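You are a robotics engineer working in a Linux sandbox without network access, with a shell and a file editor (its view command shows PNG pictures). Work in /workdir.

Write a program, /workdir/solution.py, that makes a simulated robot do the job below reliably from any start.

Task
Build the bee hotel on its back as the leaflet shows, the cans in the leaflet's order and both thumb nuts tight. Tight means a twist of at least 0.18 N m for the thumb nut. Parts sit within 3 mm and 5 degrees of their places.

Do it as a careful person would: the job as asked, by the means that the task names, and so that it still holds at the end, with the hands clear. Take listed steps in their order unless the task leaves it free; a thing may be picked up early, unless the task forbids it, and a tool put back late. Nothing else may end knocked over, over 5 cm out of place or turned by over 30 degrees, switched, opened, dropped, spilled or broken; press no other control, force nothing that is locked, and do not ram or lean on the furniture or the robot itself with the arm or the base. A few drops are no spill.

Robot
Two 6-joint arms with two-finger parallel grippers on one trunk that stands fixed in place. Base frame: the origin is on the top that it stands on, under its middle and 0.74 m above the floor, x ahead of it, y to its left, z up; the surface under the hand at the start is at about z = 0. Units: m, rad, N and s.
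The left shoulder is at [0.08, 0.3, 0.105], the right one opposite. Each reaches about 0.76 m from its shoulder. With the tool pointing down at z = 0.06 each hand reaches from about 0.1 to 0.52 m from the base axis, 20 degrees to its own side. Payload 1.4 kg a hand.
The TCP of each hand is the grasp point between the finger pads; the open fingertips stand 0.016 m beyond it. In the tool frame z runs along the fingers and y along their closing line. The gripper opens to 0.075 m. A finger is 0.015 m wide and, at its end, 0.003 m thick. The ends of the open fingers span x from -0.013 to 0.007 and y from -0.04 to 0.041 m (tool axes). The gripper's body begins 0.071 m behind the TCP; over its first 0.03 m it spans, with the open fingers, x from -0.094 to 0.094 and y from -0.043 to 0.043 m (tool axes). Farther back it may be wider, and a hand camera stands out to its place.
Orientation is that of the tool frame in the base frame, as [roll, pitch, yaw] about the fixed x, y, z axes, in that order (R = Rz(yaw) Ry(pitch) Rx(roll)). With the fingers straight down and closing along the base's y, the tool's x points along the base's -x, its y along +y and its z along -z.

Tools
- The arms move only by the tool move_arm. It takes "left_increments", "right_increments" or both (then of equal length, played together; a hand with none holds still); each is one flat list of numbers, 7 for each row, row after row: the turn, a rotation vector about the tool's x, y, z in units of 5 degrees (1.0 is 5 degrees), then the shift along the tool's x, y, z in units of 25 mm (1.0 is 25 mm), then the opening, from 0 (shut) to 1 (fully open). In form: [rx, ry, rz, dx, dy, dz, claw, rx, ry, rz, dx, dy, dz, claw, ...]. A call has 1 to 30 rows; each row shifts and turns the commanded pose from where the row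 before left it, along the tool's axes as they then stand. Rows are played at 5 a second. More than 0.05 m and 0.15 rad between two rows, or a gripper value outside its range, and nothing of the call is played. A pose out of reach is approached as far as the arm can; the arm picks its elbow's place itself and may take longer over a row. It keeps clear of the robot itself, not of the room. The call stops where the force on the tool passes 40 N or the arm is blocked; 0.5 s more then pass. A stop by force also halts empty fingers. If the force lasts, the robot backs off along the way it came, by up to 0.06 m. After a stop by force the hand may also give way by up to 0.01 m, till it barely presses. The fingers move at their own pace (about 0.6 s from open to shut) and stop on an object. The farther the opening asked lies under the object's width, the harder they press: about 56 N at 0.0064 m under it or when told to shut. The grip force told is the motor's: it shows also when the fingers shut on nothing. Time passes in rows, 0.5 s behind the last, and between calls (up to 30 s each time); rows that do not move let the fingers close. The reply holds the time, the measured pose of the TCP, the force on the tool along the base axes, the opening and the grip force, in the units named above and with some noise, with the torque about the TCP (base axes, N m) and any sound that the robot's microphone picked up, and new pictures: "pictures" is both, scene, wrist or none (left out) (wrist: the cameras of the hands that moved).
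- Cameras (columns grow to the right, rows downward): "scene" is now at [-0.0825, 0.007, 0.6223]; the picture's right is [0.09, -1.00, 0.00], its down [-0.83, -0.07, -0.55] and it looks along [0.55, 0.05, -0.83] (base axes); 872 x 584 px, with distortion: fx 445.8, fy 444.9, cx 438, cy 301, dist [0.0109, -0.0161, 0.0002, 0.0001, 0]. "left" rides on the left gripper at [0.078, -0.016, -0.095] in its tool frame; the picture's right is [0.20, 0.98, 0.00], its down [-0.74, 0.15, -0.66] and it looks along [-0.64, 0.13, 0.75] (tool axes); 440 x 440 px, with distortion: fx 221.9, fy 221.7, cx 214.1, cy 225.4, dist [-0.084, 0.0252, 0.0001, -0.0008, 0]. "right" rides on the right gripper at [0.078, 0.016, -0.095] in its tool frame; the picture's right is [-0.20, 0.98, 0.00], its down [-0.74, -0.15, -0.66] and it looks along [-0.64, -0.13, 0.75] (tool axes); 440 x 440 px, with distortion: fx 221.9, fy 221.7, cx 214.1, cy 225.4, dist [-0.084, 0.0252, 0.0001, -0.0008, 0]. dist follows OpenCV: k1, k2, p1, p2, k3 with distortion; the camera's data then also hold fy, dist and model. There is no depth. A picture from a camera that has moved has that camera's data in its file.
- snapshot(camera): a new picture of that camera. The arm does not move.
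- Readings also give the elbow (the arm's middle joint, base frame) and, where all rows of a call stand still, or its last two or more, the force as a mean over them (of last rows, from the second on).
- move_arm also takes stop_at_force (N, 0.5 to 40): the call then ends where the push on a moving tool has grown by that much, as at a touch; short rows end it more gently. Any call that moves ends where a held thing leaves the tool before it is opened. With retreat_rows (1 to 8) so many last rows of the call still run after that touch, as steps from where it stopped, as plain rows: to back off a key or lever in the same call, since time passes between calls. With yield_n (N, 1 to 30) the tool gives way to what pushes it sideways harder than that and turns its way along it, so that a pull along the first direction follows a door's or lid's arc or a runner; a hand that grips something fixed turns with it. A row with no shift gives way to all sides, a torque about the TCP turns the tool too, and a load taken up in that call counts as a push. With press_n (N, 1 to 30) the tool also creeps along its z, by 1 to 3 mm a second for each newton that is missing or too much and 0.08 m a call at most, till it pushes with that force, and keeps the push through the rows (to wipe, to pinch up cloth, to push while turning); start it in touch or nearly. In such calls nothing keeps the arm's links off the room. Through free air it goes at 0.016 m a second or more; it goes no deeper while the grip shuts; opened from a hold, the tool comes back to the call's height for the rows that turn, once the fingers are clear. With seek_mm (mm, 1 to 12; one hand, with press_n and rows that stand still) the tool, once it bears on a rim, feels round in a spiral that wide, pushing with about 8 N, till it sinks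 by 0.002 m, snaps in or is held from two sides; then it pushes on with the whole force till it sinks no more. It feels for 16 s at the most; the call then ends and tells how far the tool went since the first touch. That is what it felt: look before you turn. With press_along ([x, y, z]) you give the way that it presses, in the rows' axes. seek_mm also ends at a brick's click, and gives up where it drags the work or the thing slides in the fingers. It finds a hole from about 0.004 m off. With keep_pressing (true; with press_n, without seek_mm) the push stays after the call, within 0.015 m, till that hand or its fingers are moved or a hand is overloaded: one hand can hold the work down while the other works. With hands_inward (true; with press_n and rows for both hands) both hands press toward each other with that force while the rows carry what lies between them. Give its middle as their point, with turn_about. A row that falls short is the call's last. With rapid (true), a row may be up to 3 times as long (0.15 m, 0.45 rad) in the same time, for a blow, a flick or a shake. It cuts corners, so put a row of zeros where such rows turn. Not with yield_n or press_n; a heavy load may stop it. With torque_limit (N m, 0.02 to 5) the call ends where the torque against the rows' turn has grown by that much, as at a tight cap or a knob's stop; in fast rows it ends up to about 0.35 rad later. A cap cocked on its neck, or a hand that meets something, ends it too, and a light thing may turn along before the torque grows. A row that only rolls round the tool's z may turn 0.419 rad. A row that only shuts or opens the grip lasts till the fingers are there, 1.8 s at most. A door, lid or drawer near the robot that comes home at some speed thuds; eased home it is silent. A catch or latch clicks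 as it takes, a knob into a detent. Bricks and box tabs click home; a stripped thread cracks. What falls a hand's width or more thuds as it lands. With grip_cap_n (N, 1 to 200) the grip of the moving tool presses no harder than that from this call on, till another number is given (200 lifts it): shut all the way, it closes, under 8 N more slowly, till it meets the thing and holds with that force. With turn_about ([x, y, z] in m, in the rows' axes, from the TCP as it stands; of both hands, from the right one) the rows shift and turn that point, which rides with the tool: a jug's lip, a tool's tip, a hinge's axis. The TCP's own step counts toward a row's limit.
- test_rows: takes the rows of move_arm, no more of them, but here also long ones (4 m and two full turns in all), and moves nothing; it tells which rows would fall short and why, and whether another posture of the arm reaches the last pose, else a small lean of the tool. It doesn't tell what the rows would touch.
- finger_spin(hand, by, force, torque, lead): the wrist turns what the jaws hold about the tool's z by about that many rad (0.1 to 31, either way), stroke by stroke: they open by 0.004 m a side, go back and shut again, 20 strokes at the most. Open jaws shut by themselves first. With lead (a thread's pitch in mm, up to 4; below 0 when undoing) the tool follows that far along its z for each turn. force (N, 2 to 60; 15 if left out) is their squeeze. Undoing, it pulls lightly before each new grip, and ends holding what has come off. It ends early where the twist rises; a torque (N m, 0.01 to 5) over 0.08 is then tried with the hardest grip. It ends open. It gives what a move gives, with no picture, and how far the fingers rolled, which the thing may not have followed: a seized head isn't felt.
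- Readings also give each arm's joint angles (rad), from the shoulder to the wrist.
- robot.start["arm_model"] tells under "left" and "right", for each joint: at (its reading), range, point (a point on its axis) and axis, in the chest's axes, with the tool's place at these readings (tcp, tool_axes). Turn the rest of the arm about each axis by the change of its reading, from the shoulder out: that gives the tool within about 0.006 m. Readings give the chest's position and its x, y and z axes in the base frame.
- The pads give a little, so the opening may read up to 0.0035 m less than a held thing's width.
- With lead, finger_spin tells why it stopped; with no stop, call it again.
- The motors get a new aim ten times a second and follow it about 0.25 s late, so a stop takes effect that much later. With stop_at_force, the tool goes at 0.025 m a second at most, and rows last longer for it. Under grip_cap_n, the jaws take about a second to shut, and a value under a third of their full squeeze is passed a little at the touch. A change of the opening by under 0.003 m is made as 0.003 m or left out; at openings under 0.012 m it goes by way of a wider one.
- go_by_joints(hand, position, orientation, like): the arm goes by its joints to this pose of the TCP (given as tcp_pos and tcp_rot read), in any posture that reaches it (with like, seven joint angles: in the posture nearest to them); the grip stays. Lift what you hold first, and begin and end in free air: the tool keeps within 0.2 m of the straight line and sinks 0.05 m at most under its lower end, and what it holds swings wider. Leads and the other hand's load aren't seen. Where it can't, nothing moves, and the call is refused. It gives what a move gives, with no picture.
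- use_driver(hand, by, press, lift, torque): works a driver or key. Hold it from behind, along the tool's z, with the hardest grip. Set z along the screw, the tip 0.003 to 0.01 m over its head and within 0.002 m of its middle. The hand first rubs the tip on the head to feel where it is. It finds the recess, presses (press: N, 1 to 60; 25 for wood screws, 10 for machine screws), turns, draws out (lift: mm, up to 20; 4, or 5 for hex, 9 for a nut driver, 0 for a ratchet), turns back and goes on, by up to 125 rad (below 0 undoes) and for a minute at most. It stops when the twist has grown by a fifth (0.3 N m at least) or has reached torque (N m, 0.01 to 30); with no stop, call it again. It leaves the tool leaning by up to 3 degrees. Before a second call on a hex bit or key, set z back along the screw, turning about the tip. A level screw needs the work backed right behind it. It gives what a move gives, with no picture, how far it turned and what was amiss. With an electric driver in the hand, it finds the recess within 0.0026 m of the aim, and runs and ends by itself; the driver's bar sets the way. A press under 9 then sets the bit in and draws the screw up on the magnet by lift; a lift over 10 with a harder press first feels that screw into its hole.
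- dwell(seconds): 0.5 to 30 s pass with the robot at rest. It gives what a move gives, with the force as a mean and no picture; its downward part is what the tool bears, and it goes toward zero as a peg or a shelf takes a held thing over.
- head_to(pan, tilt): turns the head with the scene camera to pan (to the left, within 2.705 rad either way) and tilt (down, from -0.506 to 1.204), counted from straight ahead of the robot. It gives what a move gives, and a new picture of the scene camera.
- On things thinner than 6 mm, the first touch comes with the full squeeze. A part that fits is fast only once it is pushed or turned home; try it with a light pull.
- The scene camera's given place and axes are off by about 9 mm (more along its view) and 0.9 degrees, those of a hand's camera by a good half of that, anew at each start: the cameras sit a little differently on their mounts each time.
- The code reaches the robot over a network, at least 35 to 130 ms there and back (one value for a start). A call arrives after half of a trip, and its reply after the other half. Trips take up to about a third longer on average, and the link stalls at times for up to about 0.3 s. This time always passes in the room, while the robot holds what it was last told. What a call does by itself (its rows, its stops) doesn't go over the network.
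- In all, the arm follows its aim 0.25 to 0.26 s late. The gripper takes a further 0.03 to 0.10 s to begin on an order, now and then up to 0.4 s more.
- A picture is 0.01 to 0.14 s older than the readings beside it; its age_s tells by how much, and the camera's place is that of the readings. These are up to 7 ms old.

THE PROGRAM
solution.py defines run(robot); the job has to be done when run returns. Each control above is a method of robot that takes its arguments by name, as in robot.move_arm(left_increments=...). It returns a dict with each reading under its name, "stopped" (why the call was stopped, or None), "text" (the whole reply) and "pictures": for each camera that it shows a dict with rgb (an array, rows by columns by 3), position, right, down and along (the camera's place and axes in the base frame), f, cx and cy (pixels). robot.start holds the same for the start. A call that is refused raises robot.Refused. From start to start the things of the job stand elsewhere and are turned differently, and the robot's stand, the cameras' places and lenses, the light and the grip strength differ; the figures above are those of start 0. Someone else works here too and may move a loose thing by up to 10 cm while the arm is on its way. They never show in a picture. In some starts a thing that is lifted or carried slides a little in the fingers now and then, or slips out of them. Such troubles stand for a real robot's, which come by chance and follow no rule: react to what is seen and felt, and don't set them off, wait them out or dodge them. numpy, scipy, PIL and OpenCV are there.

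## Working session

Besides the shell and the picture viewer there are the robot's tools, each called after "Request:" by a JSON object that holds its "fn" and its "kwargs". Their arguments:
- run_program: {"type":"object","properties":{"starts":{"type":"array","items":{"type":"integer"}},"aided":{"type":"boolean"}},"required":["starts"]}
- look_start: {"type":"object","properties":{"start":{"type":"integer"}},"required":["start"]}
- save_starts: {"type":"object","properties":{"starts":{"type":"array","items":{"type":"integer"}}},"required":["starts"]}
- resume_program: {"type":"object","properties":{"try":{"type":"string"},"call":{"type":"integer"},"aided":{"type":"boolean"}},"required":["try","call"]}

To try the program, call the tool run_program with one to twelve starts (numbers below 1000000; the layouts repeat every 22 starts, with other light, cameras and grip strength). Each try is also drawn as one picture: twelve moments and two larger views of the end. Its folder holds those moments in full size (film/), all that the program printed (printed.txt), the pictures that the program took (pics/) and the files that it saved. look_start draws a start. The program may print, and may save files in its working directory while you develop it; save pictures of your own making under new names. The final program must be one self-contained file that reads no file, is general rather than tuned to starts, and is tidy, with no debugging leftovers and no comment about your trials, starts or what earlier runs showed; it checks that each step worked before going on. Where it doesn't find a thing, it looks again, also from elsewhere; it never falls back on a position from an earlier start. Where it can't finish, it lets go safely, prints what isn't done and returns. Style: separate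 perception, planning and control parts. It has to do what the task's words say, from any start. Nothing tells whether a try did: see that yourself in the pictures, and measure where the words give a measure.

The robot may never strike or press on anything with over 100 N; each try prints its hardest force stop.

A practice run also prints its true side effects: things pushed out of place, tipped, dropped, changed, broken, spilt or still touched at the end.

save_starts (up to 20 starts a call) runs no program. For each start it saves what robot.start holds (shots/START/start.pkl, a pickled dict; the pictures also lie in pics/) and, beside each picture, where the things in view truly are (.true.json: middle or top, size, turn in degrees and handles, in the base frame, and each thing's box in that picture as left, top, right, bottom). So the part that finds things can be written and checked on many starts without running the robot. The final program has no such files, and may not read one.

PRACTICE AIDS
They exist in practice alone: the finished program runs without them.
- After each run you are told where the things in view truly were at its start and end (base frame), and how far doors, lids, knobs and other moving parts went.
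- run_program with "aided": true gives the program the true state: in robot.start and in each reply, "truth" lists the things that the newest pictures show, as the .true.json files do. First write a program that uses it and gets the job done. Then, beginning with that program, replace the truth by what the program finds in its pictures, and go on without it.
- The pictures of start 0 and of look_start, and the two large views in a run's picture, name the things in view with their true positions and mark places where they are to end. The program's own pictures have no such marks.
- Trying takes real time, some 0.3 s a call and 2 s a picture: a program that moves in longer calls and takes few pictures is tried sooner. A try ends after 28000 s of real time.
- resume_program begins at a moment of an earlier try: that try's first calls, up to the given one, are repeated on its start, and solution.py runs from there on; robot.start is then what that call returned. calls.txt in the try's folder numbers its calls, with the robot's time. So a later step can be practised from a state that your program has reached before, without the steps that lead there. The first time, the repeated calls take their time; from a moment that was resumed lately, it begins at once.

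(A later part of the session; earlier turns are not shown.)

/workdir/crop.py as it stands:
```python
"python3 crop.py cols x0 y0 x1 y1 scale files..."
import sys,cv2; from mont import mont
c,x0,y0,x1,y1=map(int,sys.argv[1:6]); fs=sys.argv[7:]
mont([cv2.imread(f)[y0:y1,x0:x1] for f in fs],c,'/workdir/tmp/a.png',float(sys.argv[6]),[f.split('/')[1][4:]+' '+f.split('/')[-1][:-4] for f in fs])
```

```bash
cd /workdir; python3 lg.py 026_start16 56 100 "see left (div|frame)|mv" | cut -c1-150 | sed 's/bias \[[^]]*\]//'
```

```text
56 plan divider left 0.39 direct 
59 mv l d [-58.72 22.25 -32.86 9.32 -1.29 123.84] err [-0.08 -0.12 -0.26 0.27 -0.14 0.13]  F [-2.3, -1.3, -0.5]
60 see left divider 0.73 s1 n56 [-0.07 -0.05 0.03 | -0.3 0.2 -0.4] 
60 pick divider left [True, True] (445.0 426.1 8.2 y2.3 l0.1) pitch 0.00 
61 mv l d [-0.29 -0.63 4.6 -4.36 -0.1 0.16] err [ 0.02 -0.22 0.06 -0.16 -0.12 0. ]  F [-0.1, -0.4, -0.1] 
61 settle 0.72 -1.17 
62 see left divider 0.66 s1 n45 [0.08 0.03 0.00 | -0.1 0.2 -0.2] 
62 pick divider left [True, True] (444.9 426.2 8.0 y2.3 l0.0) pitch 0.00 
63 mv l d [ 0.04 -0.09 2.93 -3.15 -0.06 0.01] err [ 0.02 0.04 0.04 0.1 -0.06 0.09]  F [2.7, 1.2, 0.6] 
64 mv l d [ 0.1 0.23 0.84 -0.77 -0.06 0.04] err [-0.1 0.05 -0.5 0.44 -0.06 0.08]  F [-1.2, -0.6, 0.2] 
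64 settle 0.46 -1.81 
65 call move_arm {'left_increments': 2, 'grip_cap_n': 200} {} [-1.3, -1.0, 0.2] [0.0, 0.01, -0.03] 0.007 
65 width 7.00 
66 mv l d [ 0.05 -0.37 -6.1 6.25 0.01 0.05] err [ 0.12 -0.18 0.15 0.06 -0.01 0. ]  F [-0.4, -0.2, -1.2] 
67 see left divider 0.59 s1 n32 [0.47 -0.08 -0.01 | -0.2 0.7 0.0] 
67 see left divider 0.59 s0 n32 [0.62 -0.10 -0.00 | -0.1 0.8 0.4] loose 1 
67 see left divider 0.91 s4 n31 [3.22 -1.26 -0.46 | -0.4 -0.5 -5.3] loose 3 
67 held [True] (1.4 3.4 51.3 y-89.5 l176.5) 
67 place divider (387.0 156.2 9.3 y-0.2 l0.1) clear 46.00 
69 mv l d [ 54.26 -10.21 7.36 3.32 3.01 -127.68] err [ 0.05 0.51 -0.34 0.03 0.24 -0.07]  F [-0.2, -0.4, 0.2] 
70 see left frame 0.72 s13 n298 [-0.05 0.21 0.14 | -0.1 1.2 -0.8] 
70 see left divider 0.54 s1 n31 [-0.15 -0.20 0.05 | -0.1 0.0 -0.5] 
70 see left divider 0.59 s2 n34 [2.32 -0.30 -0.18 | -0.2 1.5 -0.8] loose 1 
70 see left divider 0.74 s2 n32 [0.07 -0.68 0.07 | -0.5 -1.4 -5.5] loose 3 
71 mv l d [ 0.61 -0.17 0.7 -0.99 0.7 0.42] err [-0.05 -0.03 0.09 -0.08 -0.03 -0.22]  F [1.6, -0.9, 0.4] 
71 settle 0.53 0.18 
72 see left frame 0.72 s11 n287 [-0.03 -0.02 -0.19 | -0.0 -1.2 -0.6] 
72 see left divider 0.76 s0 n32 [-1.13 -0.13 0.20 | -0.2 0.0 -1.6] 
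73 mv l d [-0.63 -1.02 2.49 -2.17 -1.23 -1.06] err [-0.01 -0.02 0.46 -0.35 0.36 0.13]  F [1.7, -1.1, 0.4] 
73 settle 2.23 1.32 
74 mv l d [-0.08 -0.05 0.44 -0.34 0.64 0.24] err [ 0.03 0.02 -0.27 0.4 -0.08 -0. ]  F [0.0, 0.2, 0.9] 
74 settle 1.05 -1.00 
75 mv l d [ 0.09 0.07 -0.33 0.5 -0.24 -0. ] err [-0.15 0.06 -0.33 -0.04 0.09 -0.04]  F [-1.5, 0.5, -1.9] 
75 settle 1.41 -0.93 
76 see left frame 0.72 s3 n286 [0.02 0.00 -0.06 | 0.2 0.1 -0.3] 
76 see left divider 0.80 s0 n33 [-0.33 -0.06 0.06 | -0.1 0.0 -0.6] 
77 mv l d [-0.32 -0.29 0.01 -0.3 -0.23 -0.41] err [-0.02 -0.22 0.2 -0.11 0.03 -0.09]  F [-0.2, -1.0, -0.7] 
77 settle 0.47 -0.76 
78 mv l d [-0.05 -0.28 2.09 -1.96 0.08 -0.06] err [-0.07 0.3 -0.25 0.21 -0.03 -0.07]  F [1.3, -1.6, 1.0] 
79 see left frame 0.72 s1 n284 [0.04 0.02 -0.03 | -0.0 -0.1 -0.2] 
79 see left divider 0.82 s0 n33 [-0.29 -0.04 0.05 | -0.1 0.1 -0.4] 
79 enter 0.57 0.50 
80 mv l d [-0.15 0.1 1.22 -1.18 -0.33 -0.27] err [-0.12 -0. -0.07 0.17 -0.18 -0.23]  F [0.3, 0.6, -0.1] 
80 enter 0.89 0.11 
81 mv l d [-0.13 0.11 2.11 -2.07 -0.16 -0.21] err [-0.04 0.23 0.22 -0.33 -0.42 -0.17]  F [1.3, -1.9, 2.9] 
81 enter 0.51 2.11 
82 mv l d [-0.03 0.4 2.48 -2.76 -0.41 -0.16] err [-0.55 0.41 1.09 -1.25 -0.96 -0.39]  F [1.6, -3.8, 7.4] 
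82 enter 1.14 8.11 
83 mv l d [-0.54 0.69 3.21 -3.64 -0.95 -0.38] err [-0.58 1.18 1.86 -2.08 -0.91 -0.39]  F [1.3, -5.1, 12.4] 
83 enter 1.68 15.59 
83 blocked -27.05 -26.41 
84 mv l d [-0.11 0. -7.89 8. 0. -0.11] err [-0.1 0.01 0.43 -0.21 -0.14 -0.1 ]  F [-1.6, 0.7, -1.1] 
85 see left frame 0.68 s10 n284 [-0.03 0.07 -0.14 | -0.2 0.4 -0.3] 
85 see left divider 0.29 s0 n33 [0.02 -0.02 -0.01 | -0.0 -0.1 0.0] 
85 see left divider 0.71 s2 n31 [-3.30 -0.22 -0.10 | 0.1 -2.8 1.1] loose 1 
86 mv l d [-2.06 -1.18 2.82 -2.35 -3.89 -1.58] err [ 0.11 -0.03 -0.12 0.02 0.15 -0.03]  F [1.2, -1.7, -0.2] 
86 settle 1.03 -0.99 
87 mv l d [ 0.47 -0.05 -0.2 0.02 0.41 -0.04] err [ 0.09 -0.08 -0.09 -0.07 -0.18 -0.02]  F [-1.0, 1.4, -2.4] 
87 settle 1.36 -0.52 
88 mv l d [ 0.09 -0.08 -0.09 0.02 -0.42 -0.02] err [-0.01 -0.04 -0.03 0.02 -0.01 -0.01]  F [1.1, -0.6, -0.5] 
88 settle 0.05 -0.34 
89 mv l d [-0.01 -0.08 1.9 -1.92 -0.01 0.01] err [ 0.05 -0. -0.1 0.02 0.12 -0.16]  F [1.3, -1.1, 1.4] 
90 see left frame 0.68 s8 n283 [0.05 -0.02 -0.09 | -0.2 0.6 0.5] 
90 see left divider 0.83 s1 n31 [-1.18 -0.06 0.15 | -0.0 -0.7 -0.0] 
90 enter 1.19 0.87 
91 mv l d [-0.72 -0.7 1.89 -1.9 -0.87 -0.82] err [ 0.01 0.11 0.13 -0.22 0.15 -0.15]  F [1.1, -1.3, 0.9] 
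91 enter 0.83 1.49 
92 mv l d [ 0.02 0.31 2.29 -2.46 0.38 -0.13] err [-0.13 0.27 0.06 -0.21 -0.14 -0.12]  F [0.3, -0.9, 2.5] 
92 enter 0.81 1.69 
93 mv l d [ 0.06 0.46 2.29 -2.64 -0.37 -0.1 ] err [-0.23 0.4 1. -1.14 -0.46 -0.12]  F [-0.7, -3.0, 6.7] 
93 enter 0.32 7.03 
94 mv l d [-0.35 0.69 3.11 -3.55 -0.45 -0.11] err [-0.37 1.07 1.95 -2.2 -0.3 -0.15]  F [-0.5, -4.7, 12.5] 
94 enter 1.21 14.76 
94 blocked -27.85 -27.24 
95 mv l d [-0.1 -0.07 -7.98 8.17 0. -0.09] err [-0.17 -0.12 0.17 0.06 -0.26 -0.1 ]  F [-1.6, 1.7, -1.3] 
96 see left frame 0.63 s13 n278 [0.02 0.07 -0.07 | -0.6 0.5 -0.1] 
96 see left divider 0.26 s0 n31 [0.09 0.00 -0.03 | -0.1 0.1 0.0] 
96 see left divider 0.70 s3 n32 [-3.37 -0.15 -0.13 | 0.1 -2.9 1.6] loose 1 
97 mv l d [-1.86 -1.44 2.96 -2.45 -3.52 -0.96] err [-0.16 -0.3 0.44 -0.25 -0.19 -0.22]  F [1.6, -1.1, 1.3] 
97 settle 0.81 0.19 
98 mv l d [-0.13 -0.31 0.43 -0.25 -0.2 -0.24] err [ 0.04 0.08 -0.07 -0.01 0.06 -0.19]  F [1.6, -1.1, -0.4] 
98 settle 0.74 0.21 
99 mv l d [ 0.12 0.19 -0.13 -0.01 0.18 -0.19] err [-0.1 0.05 0.02 0.09 0.06 0.09]  F [-0.6, 0.8, -0.7] 
99 settle 0.85 0.39 
100 see left frame 0.66 s11 n270 [-0.00 0.07 -0.07 | -0.5 0.5 -0.1] 
100 see left divider 0.69 s0 n32 [-0.28 -0.03 0.03 | -0.0 -0.2 0.2]
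```

```bash
cd /workdir; python3 crop.py 3 0 0 880 620 0.7 runs/026_start16/pics/../ov/062_left.jpg runs/026_start16/ov/067_left.jpg runs/026_start16/ov/076_left.jpg runs/026_start21/ov/120_left.jpg runs/026_start21/ov/125_left.jpg runs/026_start19/ov/$(ls runs/026_start19/ov | grep left | awk -F_ '$1>108' | head -1)
```

```text
(no output)
```

View /workdir/tmp/a.png

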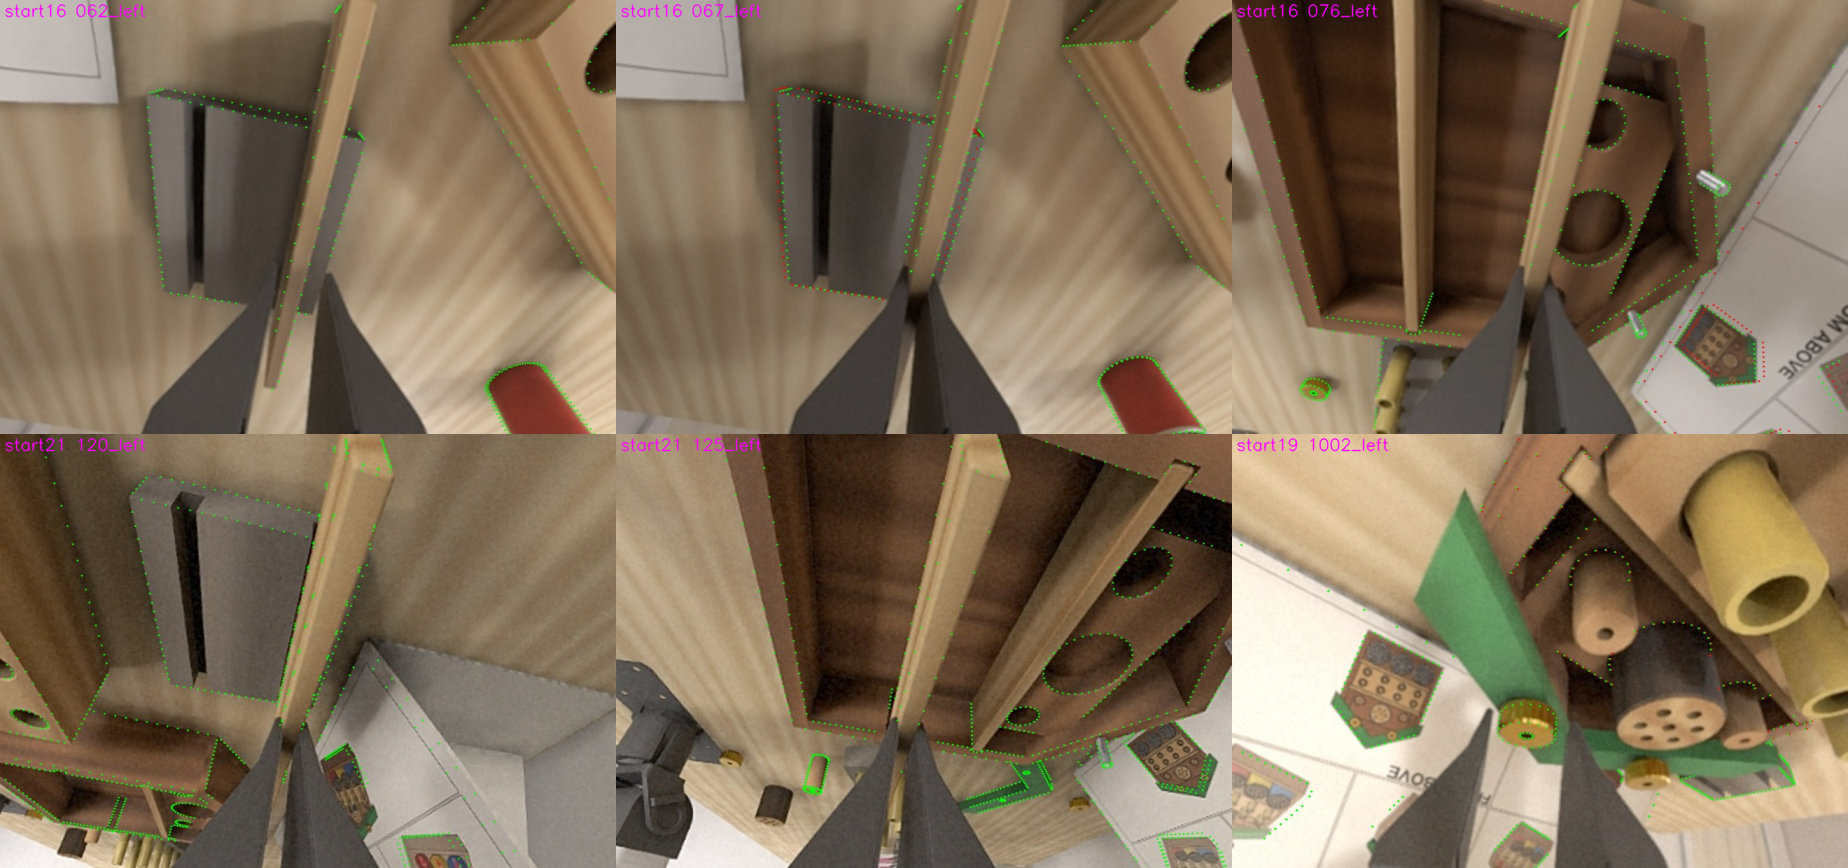

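```bash
cd /workdir; python3 lg.py 026_start13 690 1100 -s | cut -c1-900; python3 lg.py 026_start13 836 862 "see left (thumb|frame)|mv" | cut -c1-170 | sed 's/bias \[[^]]*\]//'
```

```text
5.2/02 5.0/07 4.7/08 4.4/05 4.2/05 4.1/09 3.8/10 3.6/04 3.3/09 3.1/03 2.8/05 2.6/04 2.3/01 2.1/19 1.9/11 1.8/15 1.8/16 1.8/13 1.7/08 1.8/14 2.4/13 2.2/10 37 35 35 40 57 done True 1.47 
839 sweep right 18.00 120.00 7.4/-0 6.8/-0 7.2/08 7.1/03 7.0/02 6.2/07 6.0/04 5.8/05 5.6/03 5.2/03 4.8/02 4.5/07 4.4/10 4.0/08 3.6/07 3.3/07 3.0/10 1.7/04 1.4/05 STOP('stopped in row 16 (right hand): the held thing left the tool; the com) SETBACK the right hand was stopped: stopped in row 16 (right hand): the held thing left the tool; the commanded pose is now the measured one 
974 sweep right 18.00 120.00 1.8/07 1.7/09 1.5/12 1.5/07 2.7/07 STOP('stopped in row 13 (right hand): the held thing left the tool; the com) SETBACK the right hand was stopped: stopped in row 13 (right hand): the held thing left the tool; the commanded pose is now the measured one 
1018 sweep right 18.00 120.00 STOP('stopped in row 14 (right hand): the held thing left the tool; the com) SETBACK the right hand was stopped: stopped in row 14 (right hand): the held thing left the tool; the commanded pose is now the measured one 
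1029 sweep right 18.00 120.00 2.8/14 2.6/04 2.2/04 2.1/07 2.1/10 2.2/10 2.1/08 STOP('stopped in row 13 (right hand): the held thing left the tool; the com) SETBACK the right hand was stopped: stopped in row 13 (right hand): the held thing left the tool; the commanded pose is now the measured one 
1084 sweep right 18.00 120.00 STOP('stopped in row 13 (right hand): the held thing left the tool; the com) SETBACK the right hand was stopped: stopped in row 13 (right hand): the held thing left the tool; the commanded pose is now the measured one

836 mv l d [-0.16 -0.2 0.19 -0.73 -1.79 -5.32] err [-0.1 0.01 -0.27 -0.22 -1.19 -3.46]  F [-1.2, 0.1, 0.1] 
836 nut torque 0.57 
837 call move_arm {'left_increments': 2, 'grip_cap_n': 200} {} [1.6, -1.6, 1.1] [0.05, -0.01, 0.01] 0.0364 
838 mv l d [ -0.05 1.95 -10.11 8.32 -0.01 -0.04] err [-0.07 0.42 -0.87 0.72 -0.08 -0.04]  F [-2.6, 1.6, -1.1] 
839 see left frame 0.50 s4 n47 [0.01 -0.01 0.07 | 0.2 -0.6 -0.2] 
839 see left frame 0.64 s0 n42 [0.01 0.01 -0.33 | 1.4 -0.5 -0.1] loose 1 
839 see left thumb nut 0.33 s2 n49 [-0.19 -0.03 0.05 | 0.4 0.2 -0.8] 
839 see left thumb nut 0.69 s7 n49 [-1.75 -2.37 0.03 | 0.5 1.8 -0.9] loose 1 
839 nut done True 1.47 
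839 nut sweep right 18.00 120.00 
840 mv l d [-100.38 -41.75 44.22 17.67 -12.21 -30.68] err [-0.13 0.19 -0.03 1.07 -0.07 0.05]  F [0.2, 0.9, 0.0] 
842 mv r d [ 94.56 45.47 -54.82 -0.73 -16.03 -59.41] err [-0.17 -0.01 0.44 0.1 -0.13 0.01]  F [0.5, 0.0, 0.4] 
843 pick thumb nut right [True, True] (467.1 -62.2 76.4 y42.6 l1.1) pitch 18.04 
844 mv r d [-0.84 -2.06 8.18 -5.03 -0.68 -0.13] err [ 0.08 -0.35 0.7 -0.42 0.19 0.07]  F [2.9, 1.9, 1.9] 
844 settle 0.47 0.32 
845 pick thumb nut right [True, True] (466.9 -62.6 76.9 y42.6 l1.2) pitch 18.04 
846 mv r d [ 0.04 -1.41 5.39 -4.01 0.03 0.07] err [-0.06 0.29 -0.22 0.07 0. 0.03]  F [2.9, 2.0, 1.0] 
847 mv r d [ 0.04 0.05 1.16 -1.03 0.02 -0.01] err [ 0.12 0.13 -0.95 0.71 0.1 0.04]  F [-1.5, -0.6, -1.0] 
847 settle 0.39 -3.42 
848 mv r d [ 0.04 0.21 -1.01 0.81 0.16 -0.01] err [-0.07 -0.08 0.72 -0.41 -0.08 0.05]  F [-0.8, -0.8, -0.1] 
848 settle 0.79 2.58 
849 mv r d [ 0.04 -0.2 0.78 -0.5 0.05 0.12] err [-0.04 -0.15 0.01 -0.15 -0.02 0.05]  F [2.4, 1.0, 1.3] 
849 settle 0.70 -0.68 
850 call move_arm {'right_increments': 2, 'grip_cap_n': 11} {} [0.5, 0.2, -0.3] [0.03, 0.0, 0.03] 0.0248 
850 width 24.80 
851 mv r d [ 3.25 2.43 -4.1 3.29 32.16 120.38] err [-0.03 -0.17 0.34 -0.32 0.57 0.02]  F [-3.4, -2.6, -0.5] 
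851 nut stroke 7.37 -0.00 
853 mv r d [ -3.21 -0.61 1.22 -1.16 -31.65 -120.55] err [-0.08 -0.35 0.73 -0.47 0.19 0.14]  F [-2.0, -2.0, -2.1] 
855 mv r d [-0.15 -0.84 1.54 -0.92 0.58 0.02] err [-0.04 0.38 -0.87 0.43 -0.22 0.16]  F [2.8, 1.5, -0.1] 
855 settle 1.20 -0.98 
856 mv r d [-0.05 0.49 -0.93 0.53 -0.49 0.23] err [-0.09 0.46 -0.28 0.24 0.11 -0.19]  F [-1.1, -1.6, -0.7] 
856 settle 0.85 1.76 
857 call move_arm {'right_increments': 2, 'grip_cap_n': 11} {} [-1.2, -0.9, -0.2] [0.02, 0.0, -0.01] 0.0248 
857 width 24.80 
858 mv r d [ 3.01 0.12 0.09 0.4 31.94 120.08] err [ 0.03 -0.3 0.79 -0.22 0.58 0.17]  F [-3.0, -2.1, -0.4] 
858 nut stroke 6.76 -0.00 
860 mv r d [ -3.17 -0.4 1.11 -0.61 -31.75 -120.27] err [ 0.03 -0.35 0.87 -0.39 0.16 -0.03]  F [0.2, 0.9, -0.6] 
862 mv r d [ 0.03 -0.35 0.78 -0.3 0.4 0.11] err [-0.12 -0.36 0.55 -0.03 -0.35 -0.17]  F [1.9, 1.5, -0.6] 
862 settle 1.92 -0.40
```

```bash
cd /workdir; python3 lg.py 026_start12 0 600 -s | cut -c1-700; grep -n "heard\|slipped" runs/026_start12/log.txt runs/026_start4/log.txt runs/024_start11/log.txt | cut -c1-330; python3 lg.py 026_start20 448 470 "see .* cork|sight" | cut -c1-140
```

```text
survey ['blue', 'yellow', 'red'] [] 
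24 divider left 0.83 B-39.0/-38.4 B-39.4/-38.3 D2.9 TT 
80 divider left 0.31 B-0.7/-0.3 D0.6 TT 
115 block left 0.88 SETBACK the block has moved 
122 block left 1.43 STOP('stopped in row 1 (left hand): the held thing left the tool; the comma) SETBACK the block has slipped out 
142 block left 1.82 STOP('stopped in row 11 (left hand): the held thing left the tool; the comm) SETBACK the block has slipped out 
162 block left 0.68 D-0.1 TT 
191 cane right 1.31 D-5.5 T 
221 cane left 2.76 SETBACK the rack has moved 
230 cane left 1.31 SETBACK the block has moved SETBACK the block has moved D-2.2 T 
269 cane left 0.86 SETBACK the block has moved STOP('stopped in row 5 (left hand): the held thing left the tool; the comma) SETBACK the cane has slipped out 
294 cane left 2.62 SETBACK the block has moved STOP('stopped in row 7 (left hand): the held thing left the tool; the comma) SETBACK the cane has slipped out 
322 cane left 1.94 SETBACK the block has moved SETBACK the block has moved D-0.7 T 
366 cane right 0.86 D0.2 T 
390 cane left 1.89 SETBACK the block has moved SETBACK the block has moved D0.2 T 
429 cane left 2.71 SETBACK the block has moved D-1.3 T 
461 cane right 0.50 D1.0 T 
484 cane left 3.58 SETBACK the block has moved SETBACK the block has moved D-0.1 T 
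525 cane right 3.57 D-1.0 T 
558 cane left 4.75 SETBACK the block has moved D-1.9 T[0.0 -0.0 -0.0 -3.7 -1.7 -0.0]
runs/026_start12/log.txt:487: 133  173.4 SETBACK the block has slipped out
runs/026_start12/log.txt:575: 153  200.1 SETBACK the block has slipped out
runs/026_start12/log.txt:1053: 293  382.4   call move_arm {'left_increments': 5} {'stopped': 'stopped in row 5 (left hand): the held thing left the tool; the commanded pose is now the measured one', 'heard': 'thud', 'stopped in row 5 (left hand)': 'the held thing left the tool; the commanded pose is now the measured one'} [-0.1,
runs/026_start12/log.txt:1055: 293  382.4 SETBACK the cane has slipped out
runs/026_start12/log.txt:1136: 321  420.0   call move_arm {'left_increments': 7} {'stopped': 'stopped in row 7 (left hand): the held thing left the tool; the commanded pose is now the measured one', 'heard': 'thud', 'stopped in row 7 (left hand)': 'the held thing left the tool; the commanded pose is now the measured one'} [-0.2,
runs/026_start12/log.txt:1138: 321  420.0 SETBACK the cane has slipped out
runs/026_start4/log.txt:1843: 561  686.6 SETBACK the log has slipped out
runs/026_start4/log.txt:2267: 721  889.5 SETBACK the thumb nut has slipped out
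runs/024_start11/log.txt:1845: 519  581.9 SETBACK the roof has slipped out

448 see scene cork 0.64 s0 n64 [0.00 -0.00 0.00 | 0.0 0.0 -0.0] 
448 plan cork right 3.52 direct 
453 see right cork 0.14 s0 n63 [-0.01 0.00 0.00 | 0.0 -0.1 0.1] 
453 see right cork 0.51 s0 n63 [-0.01 -0.00 -0.00 | 1.3 -1.9 0.1] loose 1 
453 see right cork 0.51 s0 n63 [-0.01 0.00 -0.00 | 1.3 -1.9 0.1] loose 3 
453 pick cork right [False] (596.5 -105.0 -0.2 y-0.0 l0.1) pitch 30.00 
455 sightings scene cork 0.90/0.61@596,-104 0.67/0.60@595,-104 0.70/0.52@603,-105 
455 adopt cork (596.0 -104.7 0.0 y-0.0 l0.0) merit 0.21 
455 SETBACK the cork has moved 
457 see scene cork 0.67 s0 n64 [-0.00 -0.00 0.00 | -0.0 -0.0 -0.0] 
457 see scene cork 0.62 s0 n64 [0.01 -0.00 -0.00 | -0.1 -0.1 -0.0] 
457 see scene cork 0.62 s0 n64 [0.01 -0.00 -0.00 | -0.0 -0.1 -0.0] loose 1 
457 plan cork right 4.82 direct 
459 see right cork 0.51 s10 n63 [-0.01 -0.04 -0.07 | 0.2 -1.1 0.7] 
459 see right cork 0.54 s1 n63 [0.03 -0.05 -0.02 | 1.9 -1.8 0.4] loose 1 
459 see right cork 0.53 s0 n63 [0.03 -0.03 -0.01 | 2.0 -1.9 0.3] loose 3 
459 pick cork right [True] (596.2 -105.4 0.1 y-0.0 l0.0) pitch 35.00 
460 settle 1.31 -0.05 
461 see right cork 0.11 s0 n63 [-0.01 0.02 -0.01 | -0.1 -0.2 -0.1] 
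461 see right cork 0.49 s5 n63 [-0.03 0.15 0.03 | -5.1 0.6 -1.0] loose 1 
461 see right cork 0.48 s3 n63 [-0.03 0.12 0.03 | -5.3 0.7 -0.8] loose 3 
461 pick cork right [False] (596.2 -105.4 0.1 y-0.0 l0.0) pitch 35.00 
466 sightings scene cork 0.90/0.65@596,-104 0.66/0.67@597,-104 0.77/0.47@590,-103 
466 adopt cork (596.3 -104.8 0.0 y-0.0 l0.0) merit 0.30 
466 SETBACK the cork has moved 
467 see scene cork 0.69 s0 n64 [-0.00 -0.00 -0.00 | 0.0 0.0 0.0] 
467 see scene cork 0.66 s0 n64 [0.01 -0.00 -0.00 | -0.2 -0.0 -0.0] 
467 plan cork left 0.01 direct 
470 see left cork 0.66 s1 n63 [-0.00 0.01 0.00 | -0.0 -0.2 0.0] 
470 pick cork left [True] (426.5 101.4 -0.2 y-0.0 l0.0) pitch 0.00
```

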